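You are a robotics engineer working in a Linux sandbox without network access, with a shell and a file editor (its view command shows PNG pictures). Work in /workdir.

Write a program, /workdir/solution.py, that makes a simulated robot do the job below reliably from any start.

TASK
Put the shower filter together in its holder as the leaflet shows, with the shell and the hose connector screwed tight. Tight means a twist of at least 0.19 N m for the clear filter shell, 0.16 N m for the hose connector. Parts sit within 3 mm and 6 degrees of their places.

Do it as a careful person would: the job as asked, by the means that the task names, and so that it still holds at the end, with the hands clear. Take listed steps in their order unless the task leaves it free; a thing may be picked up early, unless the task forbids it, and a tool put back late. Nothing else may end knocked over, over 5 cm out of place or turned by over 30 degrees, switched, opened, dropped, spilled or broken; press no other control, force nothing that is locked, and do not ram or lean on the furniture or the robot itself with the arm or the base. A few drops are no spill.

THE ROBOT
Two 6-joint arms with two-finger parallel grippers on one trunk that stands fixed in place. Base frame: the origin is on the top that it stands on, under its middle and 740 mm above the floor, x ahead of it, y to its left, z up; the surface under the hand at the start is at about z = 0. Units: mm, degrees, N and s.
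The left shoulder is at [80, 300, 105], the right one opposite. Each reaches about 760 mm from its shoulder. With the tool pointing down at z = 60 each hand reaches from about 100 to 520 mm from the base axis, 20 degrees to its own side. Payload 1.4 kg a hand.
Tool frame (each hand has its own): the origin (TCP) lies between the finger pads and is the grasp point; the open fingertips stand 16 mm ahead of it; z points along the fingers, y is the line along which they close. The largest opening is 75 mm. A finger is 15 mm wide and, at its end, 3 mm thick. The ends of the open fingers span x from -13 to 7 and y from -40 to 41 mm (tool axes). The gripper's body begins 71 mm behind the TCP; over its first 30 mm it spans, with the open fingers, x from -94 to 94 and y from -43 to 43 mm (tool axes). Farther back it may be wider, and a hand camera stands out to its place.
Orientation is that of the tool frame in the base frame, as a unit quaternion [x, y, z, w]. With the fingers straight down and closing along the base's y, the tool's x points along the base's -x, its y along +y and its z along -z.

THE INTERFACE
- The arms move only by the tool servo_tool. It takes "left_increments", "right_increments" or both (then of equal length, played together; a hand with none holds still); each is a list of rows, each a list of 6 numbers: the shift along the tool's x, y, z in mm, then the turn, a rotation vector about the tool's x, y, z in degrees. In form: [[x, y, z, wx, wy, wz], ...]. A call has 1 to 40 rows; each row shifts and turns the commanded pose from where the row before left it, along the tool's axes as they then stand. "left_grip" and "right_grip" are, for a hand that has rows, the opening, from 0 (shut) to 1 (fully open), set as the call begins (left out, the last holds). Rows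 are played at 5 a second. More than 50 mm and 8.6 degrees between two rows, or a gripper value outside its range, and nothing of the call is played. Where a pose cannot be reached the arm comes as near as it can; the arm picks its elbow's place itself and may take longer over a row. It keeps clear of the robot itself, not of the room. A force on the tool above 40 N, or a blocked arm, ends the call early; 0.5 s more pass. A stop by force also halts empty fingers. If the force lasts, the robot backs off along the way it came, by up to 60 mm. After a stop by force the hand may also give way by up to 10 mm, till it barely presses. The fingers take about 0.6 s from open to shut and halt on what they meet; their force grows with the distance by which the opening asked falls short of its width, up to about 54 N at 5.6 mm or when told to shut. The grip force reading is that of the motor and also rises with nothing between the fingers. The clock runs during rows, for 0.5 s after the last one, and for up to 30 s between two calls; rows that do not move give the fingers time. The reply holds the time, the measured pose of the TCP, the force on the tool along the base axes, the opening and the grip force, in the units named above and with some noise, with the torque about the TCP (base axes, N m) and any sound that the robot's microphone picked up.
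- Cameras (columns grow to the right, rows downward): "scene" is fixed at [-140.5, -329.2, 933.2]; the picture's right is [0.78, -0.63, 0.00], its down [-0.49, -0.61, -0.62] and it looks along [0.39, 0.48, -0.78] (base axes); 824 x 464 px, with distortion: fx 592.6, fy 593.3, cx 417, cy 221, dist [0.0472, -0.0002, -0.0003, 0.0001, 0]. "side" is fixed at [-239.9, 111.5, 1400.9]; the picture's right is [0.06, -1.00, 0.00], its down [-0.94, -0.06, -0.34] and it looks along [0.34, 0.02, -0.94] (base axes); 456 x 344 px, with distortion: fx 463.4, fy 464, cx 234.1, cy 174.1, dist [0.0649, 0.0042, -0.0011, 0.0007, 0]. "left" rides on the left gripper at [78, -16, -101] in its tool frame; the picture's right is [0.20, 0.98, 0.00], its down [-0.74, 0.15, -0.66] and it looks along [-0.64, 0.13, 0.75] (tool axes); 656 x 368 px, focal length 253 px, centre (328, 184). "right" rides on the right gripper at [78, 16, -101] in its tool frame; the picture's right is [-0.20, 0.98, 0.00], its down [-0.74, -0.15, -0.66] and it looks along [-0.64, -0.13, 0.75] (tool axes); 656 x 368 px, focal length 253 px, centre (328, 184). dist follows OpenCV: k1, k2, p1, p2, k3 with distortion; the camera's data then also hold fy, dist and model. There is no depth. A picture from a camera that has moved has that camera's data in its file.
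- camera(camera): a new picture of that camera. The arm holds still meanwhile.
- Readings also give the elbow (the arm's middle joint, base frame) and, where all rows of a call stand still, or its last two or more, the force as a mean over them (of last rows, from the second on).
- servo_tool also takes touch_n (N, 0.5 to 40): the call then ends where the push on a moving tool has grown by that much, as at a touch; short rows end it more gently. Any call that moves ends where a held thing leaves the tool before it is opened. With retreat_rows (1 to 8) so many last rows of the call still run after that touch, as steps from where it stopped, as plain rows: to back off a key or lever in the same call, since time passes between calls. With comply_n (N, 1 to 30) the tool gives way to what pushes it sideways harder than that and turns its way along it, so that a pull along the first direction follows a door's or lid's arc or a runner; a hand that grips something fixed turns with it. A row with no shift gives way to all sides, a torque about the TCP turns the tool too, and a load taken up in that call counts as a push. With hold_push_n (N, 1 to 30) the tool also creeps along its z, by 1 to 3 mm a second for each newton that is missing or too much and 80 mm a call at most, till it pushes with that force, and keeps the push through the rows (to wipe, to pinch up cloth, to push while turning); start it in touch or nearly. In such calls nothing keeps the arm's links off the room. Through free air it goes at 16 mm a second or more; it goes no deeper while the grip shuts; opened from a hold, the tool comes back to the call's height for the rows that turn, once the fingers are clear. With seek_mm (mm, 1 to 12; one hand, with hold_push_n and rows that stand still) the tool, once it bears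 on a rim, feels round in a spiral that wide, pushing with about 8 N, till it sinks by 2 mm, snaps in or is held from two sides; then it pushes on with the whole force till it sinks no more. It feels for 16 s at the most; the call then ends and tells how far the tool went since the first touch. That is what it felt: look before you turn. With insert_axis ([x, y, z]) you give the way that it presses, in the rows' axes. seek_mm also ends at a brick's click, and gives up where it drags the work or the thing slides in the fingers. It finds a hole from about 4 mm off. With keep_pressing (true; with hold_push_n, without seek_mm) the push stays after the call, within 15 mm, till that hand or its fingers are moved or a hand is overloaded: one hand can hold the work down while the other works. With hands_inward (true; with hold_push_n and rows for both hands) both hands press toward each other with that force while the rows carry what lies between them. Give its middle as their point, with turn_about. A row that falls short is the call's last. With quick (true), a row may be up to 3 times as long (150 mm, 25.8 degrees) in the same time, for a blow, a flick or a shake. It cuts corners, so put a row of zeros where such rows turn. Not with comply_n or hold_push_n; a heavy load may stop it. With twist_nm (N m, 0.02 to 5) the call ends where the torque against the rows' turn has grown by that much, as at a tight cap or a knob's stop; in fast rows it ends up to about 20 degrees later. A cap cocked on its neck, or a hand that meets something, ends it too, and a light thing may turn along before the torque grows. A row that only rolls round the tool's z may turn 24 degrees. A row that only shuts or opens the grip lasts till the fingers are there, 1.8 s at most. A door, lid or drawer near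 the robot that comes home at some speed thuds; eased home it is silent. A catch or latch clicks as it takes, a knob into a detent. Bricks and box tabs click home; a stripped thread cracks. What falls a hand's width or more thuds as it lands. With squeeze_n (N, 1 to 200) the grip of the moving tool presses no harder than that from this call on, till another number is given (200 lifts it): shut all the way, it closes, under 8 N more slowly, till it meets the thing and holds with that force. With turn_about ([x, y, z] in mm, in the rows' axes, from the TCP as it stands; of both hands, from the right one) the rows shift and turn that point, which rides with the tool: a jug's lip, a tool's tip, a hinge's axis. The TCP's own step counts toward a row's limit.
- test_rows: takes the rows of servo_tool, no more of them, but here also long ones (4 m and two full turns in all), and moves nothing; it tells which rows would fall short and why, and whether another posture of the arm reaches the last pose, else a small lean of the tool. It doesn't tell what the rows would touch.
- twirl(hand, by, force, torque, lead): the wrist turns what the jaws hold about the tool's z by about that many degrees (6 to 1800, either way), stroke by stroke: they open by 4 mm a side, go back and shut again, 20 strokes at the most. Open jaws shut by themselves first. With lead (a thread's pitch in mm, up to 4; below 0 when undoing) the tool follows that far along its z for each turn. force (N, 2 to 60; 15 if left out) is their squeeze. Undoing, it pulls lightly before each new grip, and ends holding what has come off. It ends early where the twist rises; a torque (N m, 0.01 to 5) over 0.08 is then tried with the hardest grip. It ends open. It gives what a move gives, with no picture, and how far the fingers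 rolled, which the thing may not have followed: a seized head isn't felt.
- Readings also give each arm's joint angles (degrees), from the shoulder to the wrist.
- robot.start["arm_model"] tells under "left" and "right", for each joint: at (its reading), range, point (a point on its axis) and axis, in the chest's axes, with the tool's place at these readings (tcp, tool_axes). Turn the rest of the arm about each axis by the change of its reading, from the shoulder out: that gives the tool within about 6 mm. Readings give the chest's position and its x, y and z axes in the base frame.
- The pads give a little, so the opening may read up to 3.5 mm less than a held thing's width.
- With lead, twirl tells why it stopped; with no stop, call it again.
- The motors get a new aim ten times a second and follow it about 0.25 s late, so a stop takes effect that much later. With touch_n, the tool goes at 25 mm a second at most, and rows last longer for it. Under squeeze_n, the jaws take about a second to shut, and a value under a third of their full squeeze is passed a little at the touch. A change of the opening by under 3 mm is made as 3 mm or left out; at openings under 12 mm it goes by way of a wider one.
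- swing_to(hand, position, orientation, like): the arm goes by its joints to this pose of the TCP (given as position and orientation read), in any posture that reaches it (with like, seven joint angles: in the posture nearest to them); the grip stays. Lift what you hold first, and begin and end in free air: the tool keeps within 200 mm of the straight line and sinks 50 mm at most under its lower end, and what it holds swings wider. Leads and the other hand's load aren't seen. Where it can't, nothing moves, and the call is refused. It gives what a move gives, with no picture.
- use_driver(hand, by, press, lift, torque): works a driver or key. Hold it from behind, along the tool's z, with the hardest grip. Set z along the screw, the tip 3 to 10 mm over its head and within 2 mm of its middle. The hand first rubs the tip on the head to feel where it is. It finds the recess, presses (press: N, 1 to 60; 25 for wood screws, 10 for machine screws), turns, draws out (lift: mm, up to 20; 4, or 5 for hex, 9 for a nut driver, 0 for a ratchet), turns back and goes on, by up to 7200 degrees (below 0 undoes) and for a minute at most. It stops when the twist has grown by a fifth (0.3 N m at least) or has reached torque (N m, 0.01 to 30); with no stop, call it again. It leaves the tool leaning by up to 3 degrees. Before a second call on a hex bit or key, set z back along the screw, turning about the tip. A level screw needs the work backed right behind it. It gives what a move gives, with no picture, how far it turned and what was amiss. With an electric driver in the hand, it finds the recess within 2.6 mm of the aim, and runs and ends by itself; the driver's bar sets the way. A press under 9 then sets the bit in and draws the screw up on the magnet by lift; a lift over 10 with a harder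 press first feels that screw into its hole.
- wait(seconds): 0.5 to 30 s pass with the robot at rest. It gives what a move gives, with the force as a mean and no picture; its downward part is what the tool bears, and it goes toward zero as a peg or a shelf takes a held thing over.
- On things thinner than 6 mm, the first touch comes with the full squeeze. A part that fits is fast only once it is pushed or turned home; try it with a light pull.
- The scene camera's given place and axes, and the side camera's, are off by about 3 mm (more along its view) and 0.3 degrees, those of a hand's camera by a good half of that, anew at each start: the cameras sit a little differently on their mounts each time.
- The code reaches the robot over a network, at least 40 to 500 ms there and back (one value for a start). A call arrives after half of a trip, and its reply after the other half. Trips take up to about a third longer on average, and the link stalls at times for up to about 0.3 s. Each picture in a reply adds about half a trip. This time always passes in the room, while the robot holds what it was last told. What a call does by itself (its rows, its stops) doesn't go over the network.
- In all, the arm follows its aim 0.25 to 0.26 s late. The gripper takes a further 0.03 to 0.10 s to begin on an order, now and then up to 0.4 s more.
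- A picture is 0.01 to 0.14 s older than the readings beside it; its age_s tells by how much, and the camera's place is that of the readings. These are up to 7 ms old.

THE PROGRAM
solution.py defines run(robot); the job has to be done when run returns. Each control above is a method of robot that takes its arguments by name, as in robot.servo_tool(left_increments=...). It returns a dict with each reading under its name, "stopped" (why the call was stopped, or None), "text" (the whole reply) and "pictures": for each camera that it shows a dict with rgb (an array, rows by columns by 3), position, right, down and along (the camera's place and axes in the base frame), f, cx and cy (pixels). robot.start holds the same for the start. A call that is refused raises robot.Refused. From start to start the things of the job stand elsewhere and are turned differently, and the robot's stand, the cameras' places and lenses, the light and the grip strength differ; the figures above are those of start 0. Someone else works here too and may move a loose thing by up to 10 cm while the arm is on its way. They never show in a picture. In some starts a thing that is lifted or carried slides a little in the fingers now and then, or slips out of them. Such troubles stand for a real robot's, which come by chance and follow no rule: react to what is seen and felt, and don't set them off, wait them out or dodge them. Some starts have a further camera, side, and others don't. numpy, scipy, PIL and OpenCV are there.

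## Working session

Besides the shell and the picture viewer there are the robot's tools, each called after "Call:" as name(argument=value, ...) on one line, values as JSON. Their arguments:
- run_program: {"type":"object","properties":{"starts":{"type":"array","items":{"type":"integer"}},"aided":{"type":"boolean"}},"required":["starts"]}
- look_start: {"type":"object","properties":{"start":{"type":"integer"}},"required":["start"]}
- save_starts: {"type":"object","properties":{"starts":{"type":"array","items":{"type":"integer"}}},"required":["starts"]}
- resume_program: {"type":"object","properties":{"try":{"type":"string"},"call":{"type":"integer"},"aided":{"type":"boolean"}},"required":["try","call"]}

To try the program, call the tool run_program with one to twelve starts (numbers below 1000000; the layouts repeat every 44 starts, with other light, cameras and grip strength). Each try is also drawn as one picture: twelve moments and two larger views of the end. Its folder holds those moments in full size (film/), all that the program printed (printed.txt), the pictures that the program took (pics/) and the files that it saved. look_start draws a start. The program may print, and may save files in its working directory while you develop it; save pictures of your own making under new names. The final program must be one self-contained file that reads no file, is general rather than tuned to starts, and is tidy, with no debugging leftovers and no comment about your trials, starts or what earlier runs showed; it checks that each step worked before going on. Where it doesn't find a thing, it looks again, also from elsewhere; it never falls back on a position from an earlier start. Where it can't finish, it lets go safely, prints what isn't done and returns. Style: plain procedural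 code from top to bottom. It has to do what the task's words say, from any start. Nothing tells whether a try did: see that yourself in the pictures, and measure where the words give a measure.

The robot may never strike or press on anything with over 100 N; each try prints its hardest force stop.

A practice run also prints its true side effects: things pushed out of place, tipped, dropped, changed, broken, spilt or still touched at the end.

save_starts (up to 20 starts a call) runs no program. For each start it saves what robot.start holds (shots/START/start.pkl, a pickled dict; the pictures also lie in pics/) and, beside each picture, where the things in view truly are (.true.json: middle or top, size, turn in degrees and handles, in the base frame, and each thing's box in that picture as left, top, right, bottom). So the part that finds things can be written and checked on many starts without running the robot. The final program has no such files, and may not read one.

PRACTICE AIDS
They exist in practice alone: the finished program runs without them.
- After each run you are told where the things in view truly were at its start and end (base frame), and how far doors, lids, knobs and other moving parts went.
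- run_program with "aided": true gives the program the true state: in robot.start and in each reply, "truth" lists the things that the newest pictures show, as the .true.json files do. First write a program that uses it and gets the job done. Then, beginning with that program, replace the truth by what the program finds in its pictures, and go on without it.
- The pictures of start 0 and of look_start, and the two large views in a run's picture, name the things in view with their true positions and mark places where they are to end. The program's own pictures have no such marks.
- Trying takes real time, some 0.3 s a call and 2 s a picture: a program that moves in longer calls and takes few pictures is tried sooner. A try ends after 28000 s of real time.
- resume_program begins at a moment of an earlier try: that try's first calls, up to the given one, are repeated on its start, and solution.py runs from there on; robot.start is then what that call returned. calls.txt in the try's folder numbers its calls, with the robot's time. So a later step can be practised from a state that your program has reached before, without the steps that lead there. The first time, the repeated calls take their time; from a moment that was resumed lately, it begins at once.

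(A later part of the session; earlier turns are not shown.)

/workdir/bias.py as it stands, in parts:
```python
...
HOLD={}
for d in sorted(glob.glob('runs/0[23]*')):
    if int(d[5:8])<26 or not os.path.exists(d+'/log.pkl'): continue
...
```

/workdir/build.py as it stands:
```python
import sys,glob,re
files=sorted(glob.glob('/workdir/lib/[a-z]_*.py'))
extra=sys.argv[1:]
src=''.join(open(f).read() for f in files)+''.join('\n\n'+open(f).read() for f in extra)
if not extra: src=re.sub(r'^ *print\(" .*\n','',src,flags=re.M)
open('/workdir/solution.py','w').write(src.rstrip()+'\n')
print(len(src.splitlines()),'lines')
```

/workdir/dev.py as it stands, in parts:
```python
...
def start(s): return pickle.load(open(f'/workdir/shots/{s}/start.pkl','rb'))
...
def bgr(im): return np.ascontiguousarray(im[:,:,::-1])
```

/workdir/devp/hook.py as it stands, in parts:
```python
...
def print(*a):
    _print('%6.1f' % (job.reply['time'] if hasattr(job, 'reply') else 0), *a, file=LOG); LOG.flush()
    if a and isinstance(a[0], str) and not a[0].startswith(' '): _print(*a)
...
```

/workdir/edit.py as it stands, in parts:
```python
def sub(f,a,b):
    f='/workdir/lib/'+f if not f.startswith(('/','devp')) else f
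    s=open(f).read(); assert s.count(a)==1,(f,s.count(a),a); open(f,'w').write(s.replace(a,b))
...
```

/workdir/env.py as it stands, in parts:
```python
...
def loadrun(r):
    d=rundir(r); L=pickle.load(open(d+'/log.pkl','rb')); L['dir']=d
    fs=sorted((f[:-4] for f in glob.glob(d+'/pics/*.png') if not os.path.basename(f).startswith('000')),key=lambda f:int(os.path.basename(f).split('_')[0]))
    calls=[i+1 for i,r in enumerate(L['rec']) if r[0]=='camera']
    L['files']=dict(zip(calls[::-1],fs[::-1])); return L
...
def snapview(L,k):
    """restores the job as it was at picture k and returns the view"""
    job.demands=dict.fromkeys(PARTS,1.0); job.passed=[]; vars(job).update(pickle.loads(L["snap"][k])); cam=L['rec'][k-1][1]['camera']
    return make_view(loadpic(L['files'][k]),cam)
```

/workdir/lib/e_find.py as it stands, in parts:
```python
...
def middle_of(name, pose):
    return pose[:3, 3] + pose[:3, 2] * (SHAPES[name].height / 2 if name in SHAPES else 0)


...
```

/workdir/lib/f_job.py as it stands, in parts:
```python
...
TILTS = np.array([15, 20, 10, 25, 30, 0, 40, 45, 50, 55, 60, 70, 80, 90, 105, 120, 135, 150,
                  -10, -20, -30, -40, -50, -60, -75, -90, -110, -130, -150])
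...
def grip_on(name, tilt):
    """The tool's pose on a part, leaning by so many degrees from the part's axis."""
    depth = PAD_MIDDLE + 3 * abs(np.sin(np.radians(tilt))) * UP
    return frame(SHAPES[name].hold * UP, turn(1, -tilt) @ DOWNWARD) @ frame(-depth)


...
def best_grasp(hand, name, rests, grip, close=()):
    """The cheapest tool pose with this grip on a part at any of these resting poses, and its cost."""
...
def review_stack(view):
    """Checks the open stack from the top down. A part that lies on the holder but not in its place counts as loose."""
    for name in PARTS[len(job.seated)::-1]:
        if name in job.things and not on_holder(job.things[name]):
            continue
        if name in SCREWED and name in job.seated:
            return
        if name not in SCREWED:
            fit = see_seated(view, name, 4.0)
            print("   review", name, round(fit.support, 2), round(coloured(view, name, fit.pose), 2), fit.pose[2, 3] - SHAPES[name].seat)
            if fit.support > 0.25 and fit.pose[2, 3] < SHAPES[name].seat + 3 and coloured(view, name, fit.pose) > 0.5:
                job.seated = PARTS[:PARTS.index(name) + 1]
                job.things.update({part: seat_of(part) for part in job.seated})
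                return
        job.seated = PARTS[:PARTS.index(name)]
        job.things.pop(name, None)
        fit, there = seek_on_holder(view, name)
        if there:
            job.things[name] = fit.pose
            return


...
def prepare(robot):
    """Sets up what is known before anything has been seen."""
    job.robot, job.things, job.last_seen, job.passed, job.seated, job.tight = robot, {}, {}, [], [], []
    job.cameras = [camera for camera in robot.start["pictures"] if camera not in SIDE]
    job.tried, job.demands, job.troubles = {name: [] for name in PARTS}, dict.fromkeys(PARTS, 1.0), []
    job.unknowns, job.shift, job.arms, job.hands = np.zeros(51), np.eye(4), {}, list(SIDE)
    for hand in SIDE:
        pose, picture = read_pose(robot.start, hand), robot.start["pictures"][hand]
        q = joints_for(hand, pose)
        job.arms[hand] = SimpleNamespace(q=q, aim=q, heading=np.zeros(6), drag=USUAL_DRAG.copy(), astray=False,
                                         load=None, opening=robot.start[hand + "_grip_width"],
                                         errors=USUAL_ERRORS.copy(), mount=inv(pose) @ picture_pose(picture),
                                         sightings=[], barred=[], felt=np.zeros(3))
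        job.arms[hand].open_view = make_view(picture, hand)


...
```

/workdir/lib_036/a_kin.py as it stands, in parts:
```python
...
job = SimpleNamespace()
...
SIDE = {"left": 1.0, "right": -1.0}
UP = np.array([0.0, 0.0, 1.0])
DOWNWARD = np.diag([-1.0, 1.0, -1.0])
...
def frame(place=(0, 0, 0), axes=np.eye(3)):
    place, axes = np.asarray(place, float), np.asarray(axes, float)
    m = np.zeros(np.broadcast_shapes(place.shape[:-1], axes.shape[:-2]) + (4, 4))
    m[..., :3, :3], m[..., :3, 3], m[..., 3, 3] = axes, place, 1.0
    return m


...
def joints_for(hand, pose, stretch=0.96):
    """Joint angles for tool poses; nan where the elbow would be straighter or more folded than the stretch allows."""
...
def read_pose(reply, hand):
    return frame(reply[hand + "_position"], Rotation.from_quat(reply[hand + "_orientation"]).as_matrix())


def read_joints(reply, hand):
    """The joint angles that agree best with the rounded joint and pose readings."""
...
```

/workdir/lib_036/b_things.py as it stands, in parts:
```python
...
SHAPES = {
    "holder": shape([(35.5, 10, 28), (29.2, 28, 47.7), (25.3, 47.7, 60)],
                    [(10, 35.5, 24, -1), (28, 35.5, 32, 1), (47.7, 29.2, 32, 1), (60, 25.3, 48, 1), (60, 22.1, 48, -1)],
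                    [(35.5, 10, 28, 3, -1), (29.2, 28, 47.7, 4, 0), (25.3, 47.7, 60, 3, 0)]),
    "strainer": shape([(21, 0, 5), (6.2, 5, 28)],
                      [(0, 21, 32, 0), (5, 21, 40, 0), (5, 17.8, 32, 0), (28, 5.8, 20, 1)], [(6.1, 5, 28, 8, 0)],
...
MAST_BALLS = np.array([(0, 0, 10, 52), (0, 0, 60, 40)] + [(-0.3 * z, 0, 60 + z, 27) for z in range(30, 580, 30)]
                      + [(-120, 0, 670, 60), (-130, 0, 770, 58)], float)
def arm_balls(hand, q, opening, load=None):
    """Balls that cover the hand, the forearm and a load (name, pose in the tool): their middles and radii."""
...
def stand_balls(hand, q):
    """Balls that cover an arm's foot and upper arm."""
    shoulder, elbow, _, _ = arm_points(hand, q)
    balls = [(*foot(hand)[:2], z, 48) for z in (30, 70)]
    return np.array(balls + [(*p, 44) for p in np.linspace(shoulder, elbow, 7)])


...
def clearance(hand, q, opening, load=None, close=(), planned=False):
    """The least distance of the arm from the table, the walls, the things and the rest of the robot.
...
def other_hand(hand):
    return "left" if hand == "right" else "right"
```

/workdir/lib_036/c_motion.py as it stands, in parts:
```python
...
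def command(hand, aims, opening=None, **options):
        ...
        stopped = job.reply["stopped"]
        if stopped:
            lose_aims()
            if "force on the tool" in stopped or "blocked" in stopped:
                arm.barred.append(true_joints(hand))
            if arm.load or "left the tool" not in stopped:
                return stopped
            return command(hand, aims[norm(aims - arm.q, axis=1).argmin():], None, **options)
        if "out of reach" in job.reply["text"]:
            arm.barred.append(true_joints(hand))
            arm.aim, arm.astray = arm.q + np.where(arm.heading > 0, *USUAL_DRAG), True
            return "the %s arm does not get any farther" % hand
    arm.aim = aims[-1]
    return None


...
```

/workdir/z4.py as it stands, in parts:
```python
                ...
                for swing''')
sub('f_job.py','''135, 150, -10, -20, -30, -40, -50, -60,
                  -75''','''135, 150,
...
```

```bash
cd /workdir && python3 - <<'E'
from edit import *
sub('f_job.py','if fit.support > 0.25 and fit.pose[2, 3] < SHAPES[name].seat + 3','if fit.support > 0.21 and fit.pose[2, 3] < SHAPES[name].seat + 3')
E
ls runs/037_start500017/state | sort -n | tail -8 | tr '\n' ' '; python3 - <<'E'
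from env import *
class R: Refused=Exception
r=R(); r.start=start(0); prepare(r)
vars(job).update(pickle.load(open('runs/037_start500017/state/767.pkl','rb')))
L=loadrun('037_start500017')
k=[k for k in sorted(L['snap']) if k>767][1]
v=snapview(L,k); print(k,{n:middle_of(n,p).round() for n,p in job.things.items()},job.things['core'][:3,2])
for a in job.arms.values(): a.barred=[]
rests=np.stack([job.things['core'],job.things['core']@frame(75*UP,DOWNWARD)])
for h in SIDE:
    for t in TILTS:
        p,c=best_grasp(h,'core',rests,grip_on('core',t))
        if np.isfinite(c): print(h,t,round(c),joints_for(h,p).round(),p[:3,3].round(),p[:3,2].round(2),clearance(h,joints_for(h,p),44,close=['core','table']).round(1))
cv2.imwrite('v/a.png',cv2.resize(bgr(v.rgb),None,fx=1.6,fy=1.6))
E
```

```text
672.pkl 694.pkl 712.pkl 728.pkl 759.pkl 767.pkl 780.pkl 792.pkl 780 {'leaflet': array([ 618., -115.,    0.]), 'holder': array([ 308., -153.,   30.]), 'sleeve': array([ 367., -351.,   37.]), 'connector': array([ 424., -273.,   20.]), 'strainer': array([ 308., -153.,   64.]), 'core': array([ 128., -251.,   14.]), 'shell': array([200.,  99.,  50.])} [0.4  0.92 0.  ]
left -40 59 [-75.  36.   3. -82. -28. -27.] [ 136. -231.   18.] [-0.31 -0.7  -0.64] -10.4
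left -50 86 [-75.  46. -21. -54. -30. -27.] [ 137. -231.   20.] [-0.38 -0.54 -0.75] -34.8
```

View /workdir/v/a.png

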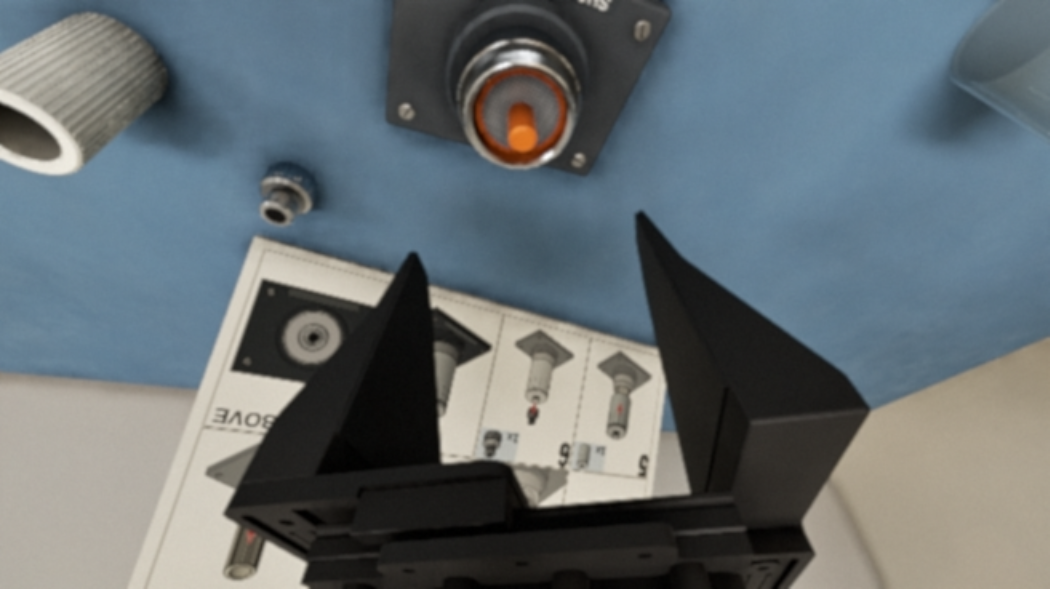

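```bash
cd /workdir && grep -l test_rows devp/* *.py 2>/dev/null; cat > body.py <<'E'
from env import *
class R: Refused=Exception
r=R(); r.start=start(0); prepare(r)
for d in sorted(glob.glob('runs/0[23]*')):
    if not os.path.exists(d+'/log.pkl'): continue
    try: L=pickle.load(open(d+'/log.pkl','rb'))
    except Exception: continue
    for i,(k,kw,o) in enumerate(L['rec']):
        t=o.get('text','')
        if 'out of reach' in t:
            l=[x for x in t.split('\n') if 'out of reach' in x][0]; h=l.split()[0]
            q=read_joints(o,h); m,rad=arm_balls(h,q,o[h+'_grip_width'])
            g=norm(m[:,None]-MAST_BALLS[None,:14,:3],axis=-1)-MAST_BALLS[:14,3]-rad[:,None]
            b=norm(np.maximum(np.abs(np.abs(m - [60, 0, 0]) - [0, 300, 0]) - [22, 98, 46],0),axis=-1)-16-rad
            o_=other_hand(h); S=stand_balls(o_,read_joints(o,o_)); s=norm(m[:,None]-S[None,:,:3],axis=-1)-S[:,3]-rad[:,None]
            print(d[5:],i+1,h,l[l.index('('):][:90],q.round(),np.round(o[h+'_position']),'mast %.0f'%g.min(),m[g.min(1).argmin()].round(),'feet %.0f'%b.min(),m[b.argmin()].round(),'stand %.0f'%s.min(),m[s.min(1).argmin()].round())
E
python3 body.py
```

```text
devp/exp9.py
037_start500017 762 left (row 23: the arm would meet the robot's body; short by 11.0 mm and 0.0 degrees) [-74.  26.   6. -77. -32. -29.] [ 137. -206.   74.] mast 136 [178. -84.  72.] feet 16 [ 112. -204.   62.] stand 50 [ 108. -212.   74.]
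037_start500017 774 left (row 1: the arm would meet the robot's body; short by 18.0 mm and 3.0 degrees) [-73.  39. -19. -52. -34. -30.] [ 140. -222.   71.] mast 136 [117. 110. 311.] feet 18 [ 115. -216.   61.] stand 38 [ 118. -224.  172.]
037_start500017 787 left (row 3: the arm would meet the robot's body; short by 10.0 mm and 1.0 degrees) [-76.  31.  -6. -59. -25. -31.] [ 133. -200.   67.] mast 133 [171. -79.  91.] feet 11 [ 104. -206.   64.] stand 45 [  97. -202.  164.]
037_start500017 806 left (row 1: the arm would meet the robot's body; short by 9.0 mm and 2.0 degrees) [-71.  33.  -0. -72. -39. -26.] [ 140. -209.   57.] mast 137 [182. -87.  58.] feet 14 [ 114. -205.   48.] stand 50 [ 111. -215.   61.]
```

```bash
cd /workdir && cat devp/exp9.py; ls runs | grep -E "^03[123]"; head -c 2500 runs/03[123]*/log.txt | head -80; ls -t *.py | head -20
```

```text
def run(robot):
    w = Wrap(robot); prepare(w)
    for hand in SIDE:
        follow(hand, joint_line(hand, [true_joints(hand), LIFTED, parked(hand)]))
    global CHEST_BALLS
    CHEST_BALLS = np.array([[-500., 0, 0, 1]])
    rng = np.random.default_rng(1); out = []
    for hand in SIDE:
        arm = job.arms[hand]; n = 0
        while n < 300:
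            p = np.array([rng.uniform(-10, 110), rng.choice([-1, 1]) * rng.uniform(60, 200), rng.uniform(15, 140) if rng.random() < .5 else 22])
            P = frame(p) @ spin(rng.uniform(0, 360)) @ frame(axes=turn(1, rng.uniform(-90, 90)) @ DOWNWARD)
            line = P @ frame(np.outer(np.linspace(-110, 0, 23), UP))
            q = joints_for(hand, line)
            if joint_room(hand, q).min() < 3: continue
            job.things = {}
            if clearance(hand, q, 45, close=['table']).min() < 3: continue
            up = RAISED + [q[0, 0] * 0.6, 0, 0, 0, 0.5 * q[0, 4], q[0, 5]]
            path = np.vstack([np.linspace(arm.aim, up, 9), np.linspace(up, q[0], 10)[1:-1], q])
            P = tool_pose(hand, path)
            try: r = w.test_rows(**{hand + '_increments': nudge_of(inv(P[:-1]) @ P[1:]).tolist()})['text']
            except robot.Refused as e: r = 'refused ' + str(e)
            out.append((hand, path, r, {h: a.q for h, a in job.arms.items()})); n += 1
    pickle.dump(out, open('probe.pkl', 'wb'))
031_start13
031_start1606
031_start2
031_start8
032_start2
033_start17
033_start30
033_start42
033_start5
==> runs/031_start13/log.txt <==
   9.1   detect leaflet pic 4 ['scene', 'side', 'scene', 'side'] 1.62 (array([620.,  91.,   0.]), array([0., 0., 1.])) []
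   9.1   detect holder pic 4 ['scene', 'side', 'scene', 'side'] 2.70 (array([307.,  41.,  30.]), array([0., 0., 1.])) []
   9.1   detect strainer pic 4 ['scene', 'side', 'scene', 'side'] 2.71 (array([319., -77.,  14.]), array([0., 0., 1.])) [([315.0, -73.0, 14.0], 0)]
   9.1   detect sleeve pic 4 ['scene', 'side', 'scene', 'side'] 1.83 (array([311., 122.,  38.]), array([0., 0., 1.])) [([306.0, 126.0, 38.0], 0)]
   9.1   detect core pic 4 ['scene', 'side', 'scene', 'side'] 1.36 (array([342., 215.,  38.]), array([0., 0., 1.])) [([337.0, 218.0, 38.0], 0)]
   9.1   detect shell pic 4 ['scene', 'side', 'scene', 'side'] 2.79 (array([165.,  35.,  29.]), array([0.8, 0.6, 0. ])) [([159.0, 37.0, 29.0], 90)]
   9.1   detect connector pic 4 ['scene', 'side', 'scene', 'side'] 3.09 (array([ 215., -162.,   18.]), array([0., 0., 1.])) [([212.0, -160.0, 18.0], 0)]
   9.1   >> learn_arm ['left'] call 4
  24.0   fit 0 pic 6 left sight_holder holder sup 0.10 289 [ -1.1 -14.5   7.3  -2.8  -0.8  -1.3] at [306.3  26.7   7.3]
  24.0   fit 1 pic 6 left hunt_holder holder sup 0.46 289 [ -3.7 -19.    5.2  -3.7  -0.8   2.5] at [303.7  22.2   5.2]
  29.5   fit 2 pic 8 left sight_holder holder sup 0.40 287 [-1.9 -1.7  0.6 -0.1 -0.1 -0.2] at [299.4  43.1   0.6]
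  29.5   fit 3 pic 8 left hunt_holder holder sup 0.40 287 [-1.9 -1.7  0.6 -0.1 -0.1 -0.2] at [299.3  43.1   0.6]
  35.0   fit 4 pic 10 left sight_holder holder sup 0.46 254 [-2.5 -0.8 -0.7 -0.1  0.5  0.1] at [297.9  44.   -0.7]
  40.0   fit 5 pic 12 left sight_holder holder sup 0.44 280 [-1.5 -3.3 -0.4 -0.4 -0.  -0.2] at [298.4  41.7  -0.4]
  40.0   >> learn_arm ['right'] call 12
  54.7   fit 6 pic 15 right sight_holder holder sup 0.09 252 [ 3.  12.1  5.3  0.5 -0.8 -0.1] at [301.7  57.4   5.3]
  54.7   fit 7 pic 15 right hunt_holder holder sup 0.45 258 [ 3.  18.8 11.4  4.  -2.5 -3.1] at [301.5  64.   11.4]
  60.7   fit 8 pic 17 right sight_holder holder sup 0.36 262 [-1.9 -2.   1.6 -0.3 -0.2  0. ] at [291.   38.5   1.6]
  60.7   fit 9 pic 17 right hunt_holder holder sup 0.36 262 [-1.9 -2.1  1.6 -0.3 -0.2  0. ] at [291.   38.4   1.6]
  67.0   fit 10 pic 19 right sight_holder holder sup 0.37 263 [-0.9  0.2 -0.7  0.1  0.1 -0.1] at [289.9  39.3  -0.7]
  72.3   fit 11 pic 21 right sight_holder holder sup 0.39 284 [ 1.1 -0.2  0.4 -0.3 -0.2 -0.3] at [291.8  38.    0.4]
  99.4   detect leaflet pic 27 ['scene', 'side',
==> runs/031_start1606/log.txt <==
   8.8   detect leaflet pic 4 ['scene', 'side', 'scene', 'side'] 2.12 (array([ 625., -124.,    0.]), array([0., 0., 1.])) []
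   8.8   detect holder pic 4 ['scene', 'side', 'scene', 'side'] 2.55 (array([301., -63.,  30.]), array([0., 0., 1.])) []
   8.8   detect strainer pic 4 ['scene', 'side', 'scene', 'side'] 2.14 (array([ 202., -237.,   14.]), array([0., 0., 1.])) [([203.0, -232.0, 14.0], 0)]
   8.8   detect sleeve pic 4 ['scene', 'side', 'scene', 'side'] 1.64 (array([ 339., -333.,   38.]), array([0., 0., 1.])) [([342.0, -332.0, 38.0], 0)]
   8.8   detect core pic 4 ['scene', 'side', 'scene', 'side'] 2.34 (array([334., 180.,  38.]), array([0., 0., 1.])) [([333.0, 180.0, 38.0], 0)]
   8.8   detect shell pic 4 ['scene', 'side', 'scene', 'side'] 2.58 (array([188., 156.,  29.]), array([-0.2, -1. ,  0. ])) [([189.0, 159.0, 29.0], 90)]
   8.8   detect connector pic 4 ['scene', 'side', 'scene', 'side'] 2.82 (array([ 372., -181.,   14.]), array([ 0.9, -0.3, -0.3])) [([371.0, -181.0, 18.0], 0)]
   8.8   >> learn_arm ['right'] call 4
  23.0   fit 0 pic 6 right sight_holder holder sup 0.43 279 [ 3.4  4.1  5.2  0.2 -0.2  1.5] at [304.9 -58.5   5.2]
  23.0   fit 1 pic 6 right hunt_holder holder sup 0.43 279 [ 3.4  4.1  5.2  0.2 -0.3  1.6] at [304.9 -58.6   5.2]
  29.0   fit 2 pic 8 right sight_holder holder sup 0.36 262 [-3.  -2.7 -3.7 -0.7  0.6 -0.1] at [301.1 -62.1  -3.7]
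  29.0   fit 3 pic 8 right hunt_holder holder sup 0.36 262 [-2.9 -2.8 -3.8 -0.8  0.6 -0.2] at [301.1 -62.2  -3.8]
  34.8   fit 4 pic 10 right sight_holder holder sup 0.40 268 [-0.5  0.3 -0.7  0.1  0.2  0.1] at [304.2 -58.4  -0.7]
  39.5   fit 5 pic 12 right sight_holder holder sup 0.43 292 [ 0.5 -1.1  2.2  0.1  0.  -0.2] at [305.  -59.8   2.2]
  39.5   >> learn_arm ['left'] call 12
  53.9   fit 6 pic 15 left sight_holder holder sup 0.46 254 [-0.4 -7.7  6.1 -1.1 -1.   0.9] at [303.8 -66.1   6.1]
  53.9   fit 7 pic 15 left hunt_holder holder sup 0.46 254 [-0.4 -7.7  6.1 -1.1 -1.   1. ] at [303.8 -66.1   6.1]
  59.0   fit 8 pic 17 left sight_holder holder sup 0.38 292 [-0.3 -1.3  0.9 -0.5  0.6  0.3] at [302.3 -58.8   0.9]
  59.0   fit 9 pic 17 left hunt_holder holder sup 0.38 292 [-0.3 -1.3  0.9 -0.6  0.6  0.3] at [302.2 -58.8   0.9]
  64.3   fit 10 pic 19 left sight_holder holder sup 0.44 239 [-1.4 -0.9  0.  -0.   0.1 -0.1] at [301.2 -58.3   0. ]
  69.5   fit 11 pic 21 left sight_holder holder sup 0.38 257 [-3.2  0.9 -2.2  0.3  0.4  0.1] at [300.3 -57.   -2.2]
  96.6   detect leaflet pic 27 ['scene'
==> runs/031_start2/log.txt <==
   8.6   detect leaflet pic 4 ['scene', 'side', 'scene', 'side'] 2.70 (array([505., -54.,   0.]), array([0., 0., 1.])) []
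   8.6   detect holder pic 4 ['scene', 'side', 'scene', 'side'] 1.95 (array([251.,  -9.,  30.]), array([0., 0., 1.])) []
   8.6   detect strainer pic 4 ['scene', 'side', 'scene', 'side'] 1.60 (array([ 213., -373.,   14.]), array([0., 0., 1.])) [([216.0, -373.0, 14.0], 0)]
   8.6   detect sleeve pic 4 ['scene', 'side', 'scene', 'side'] 2.06 (array([ 297., -266.,   38.]), array([0., 0., 1.])) [([298.0, -263.0, 38.0], 0)]
   8.6   detect core pic 4 ['scene', 'side', 'scene', 'side'] 2.03 (array([ 303., -122.,   38.]), array([0., 0., 1.])) [([306.0, -123.0, 38.0], 0)]
   8.6   detect shell pic 4 ['scene', 'side', 'scene', 'side'] 2.70 (array([264.,  95.,  29.]), array([ 0.8, -0.6,  0. ])) [([263.0, 100.0, 29.0], 90)]
   8.6   detect connector pic 4 ['scene', 'side', 'scene', 'side'] 2.79 (array([  43., -110.,   15.]), array([-0., -1.,  0.])) [([43.0, -108.0, 18.0], 0)]
   8.6   >> learn_arm ['right'] call 4
  21.5   fit 0 pic 6 right sight_holder holder sup 0.13 273 [-5.2 12.9  3.2 -0.7  0.8  0.7] at [246.6   4.2   3.2]
  21.5   fit 1 pic 6 right hunt_holder holder sup 0.45 264 [-8.  18.9  7.   4.5  0.3  4. ] at [244.5  10.4   7. ]
  27.1   fit 2 pic 8 right sight_holder holder sup 0.34 271 [-1.4 -2.3 -0.7 -0.5  0.9 -0.2] at [244.7 -17.1  -0.7]
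  27.1   fit 3 pic 8 right hunt_holder holder sup 0.34 271 [-1.4 -2.3 -0.8 -0.6  1.  -0.2] at [244.7 -17.2  -0.8]
  32.1   fit 4 pic 10 right sight_holder holder sup 0.38 270 [-0.6  0.6 -0.5  0.2  0.2 -0. ] at [244.9 -14.7  -0.5]
  36.0   fit 5 pic 12 right sight_holder holder sup 0.44 302 [-1.  -0.1 -0.2 -0.1  0.4 -0. ] at [244.1 -15.6  -0.2]
  36.0   >> learn_arm ['left'] call 12
  49.5   fit 6 pic 15 left sight_holder holder sup 0.09 281 [13.5 -1.2  4.5 -0.1 -0.9 -0.1] at [259.  -16.4   4.5]
  49.5   fit 7 pic 15 left hunt_holder holder sup 0.37 290 [19.7 -4.2  1.8  0.3 -2.2 -5.7] at [265.2 -19.5   1.8]
  54.8   fit 8 pic 17 left sight_holder holder sup 0.35 297 [-5.3 -0.5 -1.2  0.1  0.7 -0.2] at [244.8 -18.5  -1.2]
  54.8   fit 9 pic 17 left hunt_holder holder sup 0.35 297 [-5.4 -0.6 -1.4  0.1  0.7 -0.2] at [244.7 -18.6  -1.4]
  59.8   fit 10 pic 19 left sight_holder holder sup 0.34 269 [-1.5 -0.4  0.1 -0.1  0.3 -0.6] at [248.1 -17.9   0.1]
  64.0   fit 11 pic 21 left sight_holder holder sup 0.38 306 [-1.8 -1.3  1.4 -0.1 -0.3 -0.3] at [248.2 -19.    1.4]
  88.9   detect leaflet pic 27 ['scene', '
==> runs/031_start8/log.txt <==
   8.7   detect leaflet pic 4 ['scene', 'side', 'scene', 'side'] 1.15 (array([608.,  14.,   0.]), array([0., 0., 1.])) []
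   8.7   detect holder pic 4 ['scene', 'side', 'scene', 'side'] 1.89 (array([303., -16.,  30.]), array([0., 0., 1.])) []
   8.7   detect strainer pic 4 ['scene', 'side', 'scene', 'side'] 2.59 (array([ 288., -393.,   13.]), array([ 0.6,  0.6, -0.5])) [([295.0, -396.0, 14.0], 0)]
   8.7   detect sleeve pic 4 ['scene', 'side', 'scene', 'side'] 1.68 (array([ 198., -237.,   38.]), array([0., 0., 1.])) [([204.0, -239.0, 38.0], 0)]
   8.7   detect core pic 4 ['scene', 'side', 'scene', 'side'] 1.17 (array([374.,  75.,  38.]), array([0., 0., 1.])) [([374.0, 81.0, 38.0], 0)]
   8.7   detect shell pic 4 ['scene', 'side', 'scene', 'side'] 2.44 (array([387., 238.,  50.]), array([0., 0., 1.])) [([389.0, 248.0, 29.0], 90)]
   8.7   detect connector pic 4 ['scene', 'side', 'scene', 'side'] 2.03 (array([ 408., -200.,   15.]), array([ 0.7, -0.7,  0. ])) [([408.0, -192.0, 18.0], 0)]
   8.7   >> learn_arm ['right'] call 4
  21.8   fit 0 pic 6 right sight_holder holder sup 0.38 271 [  0.9 -13.6   4.2  -2.4   0.7   2.4] at [303.5 -29.6   4.2]
  21.8   fit 1 pic 6 right hunt_holder holder sup 0.43 270 [  0.6 -14.2   5.5  -2.7   0.8   2.5] at [303.2 -30.2   5.5]
body.py
solution.py
bias.py
gates.py
solution_036.py
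cover2.py
cover.py
z4.py
before_wrap.py
build.py
z11.py
z10.py
z9.py
z8.py
z7.py
z5.py
z6.py
z3.py
z2.py
z1.py
```

```bash
cd /workdir && python3 build.py devp/hook.py devp/wrap.py
```

```text
2047 lines
```

Call:
run_program(starts=[500017,500024,500025,500026,500027,500028,500029,500030,500031,500032,500033,500034], aided=true)

```text
start 500017: the program ran to its end; ended at 1048 s after 445 calls; force stops 0; side effects: none; picture: runs/039_start500017/film.png
truly, at the start (base frame, mm): filter strainer middle [224.0, -382.0, 14.0], turned 20.0 degrees; carbon core middle [209.0, 67.0, 38.0], turned -58.0 degrees; pleated sleeve middle [361.0, -359.0, 38.0], turned 137.0 degrees; clear filter shell middle [152.0, -99.0, 29.0], turned -158.0 degrees; hose connector middle [418.0, -282.0, 18.0], turned -124.0 degrees; leaflet middle [605.0, -121.0, 133.0], turned -100.0 degrees
truly, at the end (base frame, mm): filter strainer middle [302.0, -159.0, 64.0], turned 71.0 degrees; carbon core middle [302.0, -159.0, 93.0], turned -92.0 degrees; pleated sleeve middle [302.0, -159.0, 93.0], turned 180.0 degrees; clear filter shell middle [302.0, -160.0, 101.0], turned 3.0 degrees; hose connector middle [302.0, -160.0, 158.0], turned -73.0 degrees
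The filter is together and screwed tight.

start 500024: the program ran to its end; ended at 1210 s after 454 calls; force stops 0; side effects: none; picture: runs/039_start500024/film.png
truly, at the start (base frame, mm): filter strainer middle [295.0, -396.0, 14.0], turned -29.0 degrees; carbon core middle [374.0, 81.0, 38.0], turned 138.0 degrees; pleated sleeve middle [204.0, -239.0, 38.0], turned -4.0 degrees; clear filter shell middle [389.0, 248.0, 29.0], turned 23.0 degrees; hose connector middle [408.0, -192.0, 18.0], turned 169.0 degrees; leaflet middle [606.0, 23.0, 133.0], turned -100.0 degrees
truly, at the end (base frame, mm): filter strainer middle [303.0, -9.0, 64.0], turned 45.0 degrees; carbon core middle [302.0, -10.0, 93.0], turned 118.0 degrees; pleated sleeve middle [303.0, -10.0, 93.0], turned 58.0 degrees; clear filter shell middle [302.0, -10.0, 101.0], turned 68.0 degrees; hose connector middle [302.0, -10.0, 158.0], turned -132.0 degrees
Trouble: the shell cannot be made out in the fingers
The filter is together and screwed tight.

start 500025: the program ran to its end; ended at 1018 s after 378 calls; force stops 0; side effects: none; picture: runs/039_start500025/film.png
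truly, at the start (base frame, mm): filter strainer middle [155.0, 211.0, 14.0], turned -99.0 degrees; carbon core middle [250.0, -80.0, 38.0], turned 106.0 degrees; pleated sleeve middle [346.0, 26.0, 38.0], turned -12.0 degrees; clear filter shell middle [367.0, 141.0, 29.0], turned 60.0 degrees; hose connector middle [410.0, -29.0, 18.0], turned 64.0 degrees; leaflet middle [560.0, 89.0, 133.0], turned -93.0 degrees
truly, at the end (base frame, mm): filter strainer middle [251.0, 40.0, 64.0], turned -146.0 degrees; carbon core middle [251.0, 41.0, 93.0], turned 119.0 degrees; pleated sleeve middle [251.0, 40.0, 93.0], turned 29.0 degrees; clear filter shell middle [252.0, 40.0, 101.0], turned 51.0 degrees; hose connector middle [252.0, 40.0, 158.0], turned 85.0 degrees
The filter is together and screwed tight.

start 500026: the program ran to its end; ended at 1040 s after 424 calls; force stops 0; side effects: none; picture: runs/039_start500026/film.png
truly, at the start (base frame, mm): filter strainer middle [347.0, 33.0, 14.0], turned -145.0 degrees; carbon core middle [187.0, 48.0, 38.0], turned -60.0 degrees; pleated sleeve middle [301.0, -203.0, 38.0], turned -24.0 degrees; clear filter shell middle [387.0, 202.0, 29.0], turned -72.0 degrees; hose connector middle [292.0, -102.0, 18.0], turned -30.0 degrees; leaflet middle [585.0, 191.0, 133.0], turned -91.0 degrees
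truly, at the end (base frame, mm): filter strainer middle [302.0, 139.0, 64.0], turned -135.0 degrees; pleated sleeve middle [301.0, 139.0, 93.0], turned 15.0 degrees; clear filter shell middle [302.0, 140.0, 101.0], turned 139.0 degrees; hose connector middle [302.0, 140.0, 158.0], turned 23.0 degrees
The filter is together and screwed tight.

start 500027: the program ran to its end; ended at 953 s after 397 calls; force stops 0; side effects: none; picture: runs/039_start500027/film.png
truly, at the start (base frame, mm): filter strainer middle [152.0, -116.0, 14.0], turned -66.0 degrees; carbon core middle [227.0, 224.0, 38.0], turned 62.0 degrees; pleated sleeve middle [372.0, -150.0, 38.0], turned 130.0 degrees; clear filter shell middle [319.0, 267.0, 29.0], turned 91.0 degrees; hose connector middle [37.0, -153.0, 18.0], turned -111.0 degrees; leaflet middle [563.0, -92.0, 133.0], turned -95.0 degrees
truly, at the end (base frame, mm): filter strainer middle [252.0, -9.0, 64.0], turned -66.0 degrees; carbon core middle [252.0, -9.0, 93.0], turned 3.0 degrees; pleated sleeve middle [252.0, -9.0, 93.0], turned 153.0 degrees; clear filter shell middle [252.0, -10.0, 101.0], turned 129.0 degrees; hose connector middle [252.0, -10.0, 158.0], turned -105.0 degrees
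The filter is together and screwed tight.

start 500028: the program ran to its end; ended at 972 s after 392 calls; force stops 0; side effects: none; picture: runs/039_start500028/film.png
truly, at the start (base frame, mm): filter strainer middle [208.0, -233.0, 14.0], turned -100.0 degrees; carbon core middle [268.0, 397.0, 38.0], turned 143.0 degrees; pleated sleeve middle [96.0, 70.0, 38.0], turned -91.0 degrees; clear filter shell middle [140.0, 159.0, 29.0], turned -152.0 degrees; hose connector middle [150.0, -10.0, 18.0], turned -154.0 degrees; leaflet middle [552.0, 151.0, 133.0], turned -95.0 degrees
truly, at the end (base frame, mm): carbon core middle [252.0, 92.0, 93.0], turned 82.0 degrees; pleated sleeve middle [253.0, 91.0, 93.0], turned -65.0 degrees; clear filter shell middle [252.0, 90.0, 101.0], turned 142.0 degrees; hose connector middle [252.0, 90.0, 158.0], turned -99.0 degrees
Trouble: stopped in row 8 (left hand): the held thing left the tool; the commanded pose is now the measured one
The filter is together and screwed tight.

start 500029: the program ran to its end; ended at 1199 s after 513 calls; force stops 0; side effects: none; picture: runs/039_start500029/film.png
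truly, at the start (base frame, mm): filter strainer middle [315.0, -73.0, 14.0], turned -175.0 degrees; carbon core middle [337.0, 218.0, 38.0], turned -169.0 degrees; pleated sleeve middle [306.0, 126.0, 38.0], turned 47.0 degrees; clear filter shell middle [159.0, 37.0, 29.0], turned -140.0 degrees; hose connector middle [212.0, -160.0, 18.0], turned 175.0 degrees; leaflet middle [613.0, 93.0, 133.0], turned -80.0 degrees
truly, at the end (base frame, mm): filter strainer middle [302.0, 40.0, 64.0], turned -90.0 degrees; carbon core middle [303.0, 40.0, 93.0], turned 153.0 degrees; pleated sleeve middle [303.0, 39.0, 93.0], turned 87.0 degrees; clear filter shell middle [302.0, 40.0, 101.0], turned 48.0 degrees; hose connector middle [302.0, 40.0, 158.0], turned -134.0 degrees
The filter is together and screwed tight.

start 500030: the program ran to its end; ended at 1180 s after 486 calls; force stops 0; side effects: none; picture: runs/039_start500030/film.png
truly, at the start (base frame, mm): filter strainer middle [269.0, -97.0, 14.0], turned -179.0 degrees; carbon core middle [424.0, -43.0, 38.0], turned -64.0 degrees; pleated sleeve middle [264.0, 190.0, 38.0], turned -59.0 degrees; clear filter shell middle [387.0, 95.0, 29.0], turned -99.0 degrees; hose connector middle [288.0, 123.0, 18.0], turned 98.0 degrees; leaflet middle [564.0, -54.0, 133.0], turned -91.0 degrees
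truly, at the end (base frame, mm): filter strainer middle [302.0, 40.0, 64.0], turned -170.0 degrees; carbon core middle [302.0, 39.0, 93.0], turned -50.0 degrees; pleated sleeve middle [303.0, 38.0, 93.0], turned -80.0 degrees; clear filter shell middle [302.0, 40.0, 101.0], turned 138.0 degrees; hose connector middle [302.0, 40.0, 158.0], turned 170.0 degrees
The filter is together and screwed tight.

start 500031: the program ran to its end; ended at 1066 s after 439 calls; force stops 0; side effects: none; picture: runs/039_start500031/film.png
truly, at the start (base frame, mm): filter strainer middle [312.0, -28.0, 14.0], turned -56.0 degrees; carbon core middle [362.0, 58.0, 38.0], turned -123.0 degrees; pleated sleeve middle [120.0, -471.0, 38.0], turned -163.0 degrees; clear filter shell middle [405.0, -122.0, 29.0], turned -14.0 degrees; hose connector middle [174.0, -164.0, 18.0], turned 157.0 degrees; leaflet middle [581.0, -249.0, 133.0], turned -91.0 degrees
truly, at the end (base frame, mm): filter strainer middle [303.0, -160.0, 64.0], turned -89.0 degrees; carbon core middle [303.0, -160.0, 93.0], turned -141.0 degrees; pleated sleeve middle [304.0, -160.0, 93.0], turned -103.0 degrees; clear filter shell middle [302.0, -160.0, 101.0], turned 127.0 degrees; hose connector middle [302.0, -160.0, 158.0], turned -173.0 degrees
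The filter is together and screwed tight.

start 500032: the program ran to its end; ended at 1212 s after 504 calls; force stops 0; side effects: none; picture: runs/039_start500032/film.png
truly, at the start (base frame, mm): filter strainer middle [383.0, -168.0, 14.0], turned 146.0 degrees; carbon core middle [237.0, 24.0, 38.0], turned -43.0 degrees; pleated sleeve middle [450.0, 130.0, 38.0], turned -131.0 degrees; clear filter shell middle [348.0, 209.0, 29.0], turned 159.0 degrees; hose connector middle [246.0, -76.0, 18.0], turned -114.0 degrees; leaflet middle [622.0, 145.0, 133.0], turned -95.0 degrees
truly, at the end (base frame, mm): filter strainer middle [301.0, 40.0, 64.0], turned 136.0 degrees; carbon core middle [301.0, 40.0, 93.0], turned -39.0 degrees; pleated sleeve middle [301.0, 39.0, 93.0], turned -159.0 degrees; clear filter shell middle [302.0, 40.0, 101.0], turned -16.0 degrees; hose connector middle [302.0, 40.0, 158.0], turned -74.0 degrees
Trouble: stopped in row 10 (right hand): the held thing left the tool; the commanded pose is now the measured one
Trouble: stopped in row 7 (left hand): the held thing left the tool; the commanded pose is now the measured one
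Trouble: stopped in row 8 (left hand): the held thing left the tool; the commanded pose is now the measured one
The filter is together and screwed tight.

start 500033: the program ran to its end; ended at 996 s after 404 calls; force stops 0; side effects: none; picture: runs/039_start500033/film.png
truly, at the start (base frame, mm): filter strainer middle [371.0, -177.0, 14.0], turned -75.0 degrees; carbon core middle [416.0, 100.0, 38.0], turned -123.0 degrees; pleated sleeve middle [331.0, 56.0, 38.0], turned -60.0 degrees; clear filter shell middle [293.0, 188.0, 29.0], turned -106.0 degrees; hose connector middle [152.0, -141.0, 18.0], turned -148.0 degrees; leaflet middle [622.0, -22.0, 133.0], turned -81.0 degrees
truly, at the end (base frame, mm): filter strainer middle [302.0, -59.0, 64.0], turned -49.0 degrees; carbon core middle [302.0, -59.0, 93.0], turned -155.0 degrees; pleated sleeve middle [302.0, -61.0, 93.0], turned -65.0 degrees; clear filter shell middle [302.0, -60.0, 101.0], turned 150.0 degrees; hose connector middle [302.0, -60.0, 158.0], turned -102.0 degrees
The filter is together and screwed tight.

start 500034: the program ran to its end; ended at 1016 s after 412 calls; force stops 0; side effects: none; picture: runs/039_start500034/film.png
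truly, at the start (base frame, mm): filter strainer middle [173.0, 101.0, 14.0], turned 177.0 degrees; carbon core middle [382.0, 59.0, 38.0], turned -114.0 degrees; pleated sleeve middle [270.0, -225.0, 38.0], turned 166.0 degrees; clear filter shell middle [326.0, 296.0, 29.0], turned 104.0 degrees; hose connector middle [212.0, -150.0, 18.0], turned 73.0 degrees; leaflet middle [573.0, 54.0, 133.0], turned -89.0 degrees
truly, at the end (base frame, mm): filter strainer middle [251.0, -11.0, 64.0], turned 180.0 degrees; carbon core middle [251.0, -10.0, 93.0], turned -138.0 degrees; pleated sleeve middle [250.0, -10.0, 93.0], turned -154.0 degrees; clear filter shell middle [252.0, -10.0, 101.0], turned 112.0 degrees; hose connector middle [252.0, -10.0, 158.0], turned 124.0 degrees
The filter is together and screwed tight.
```

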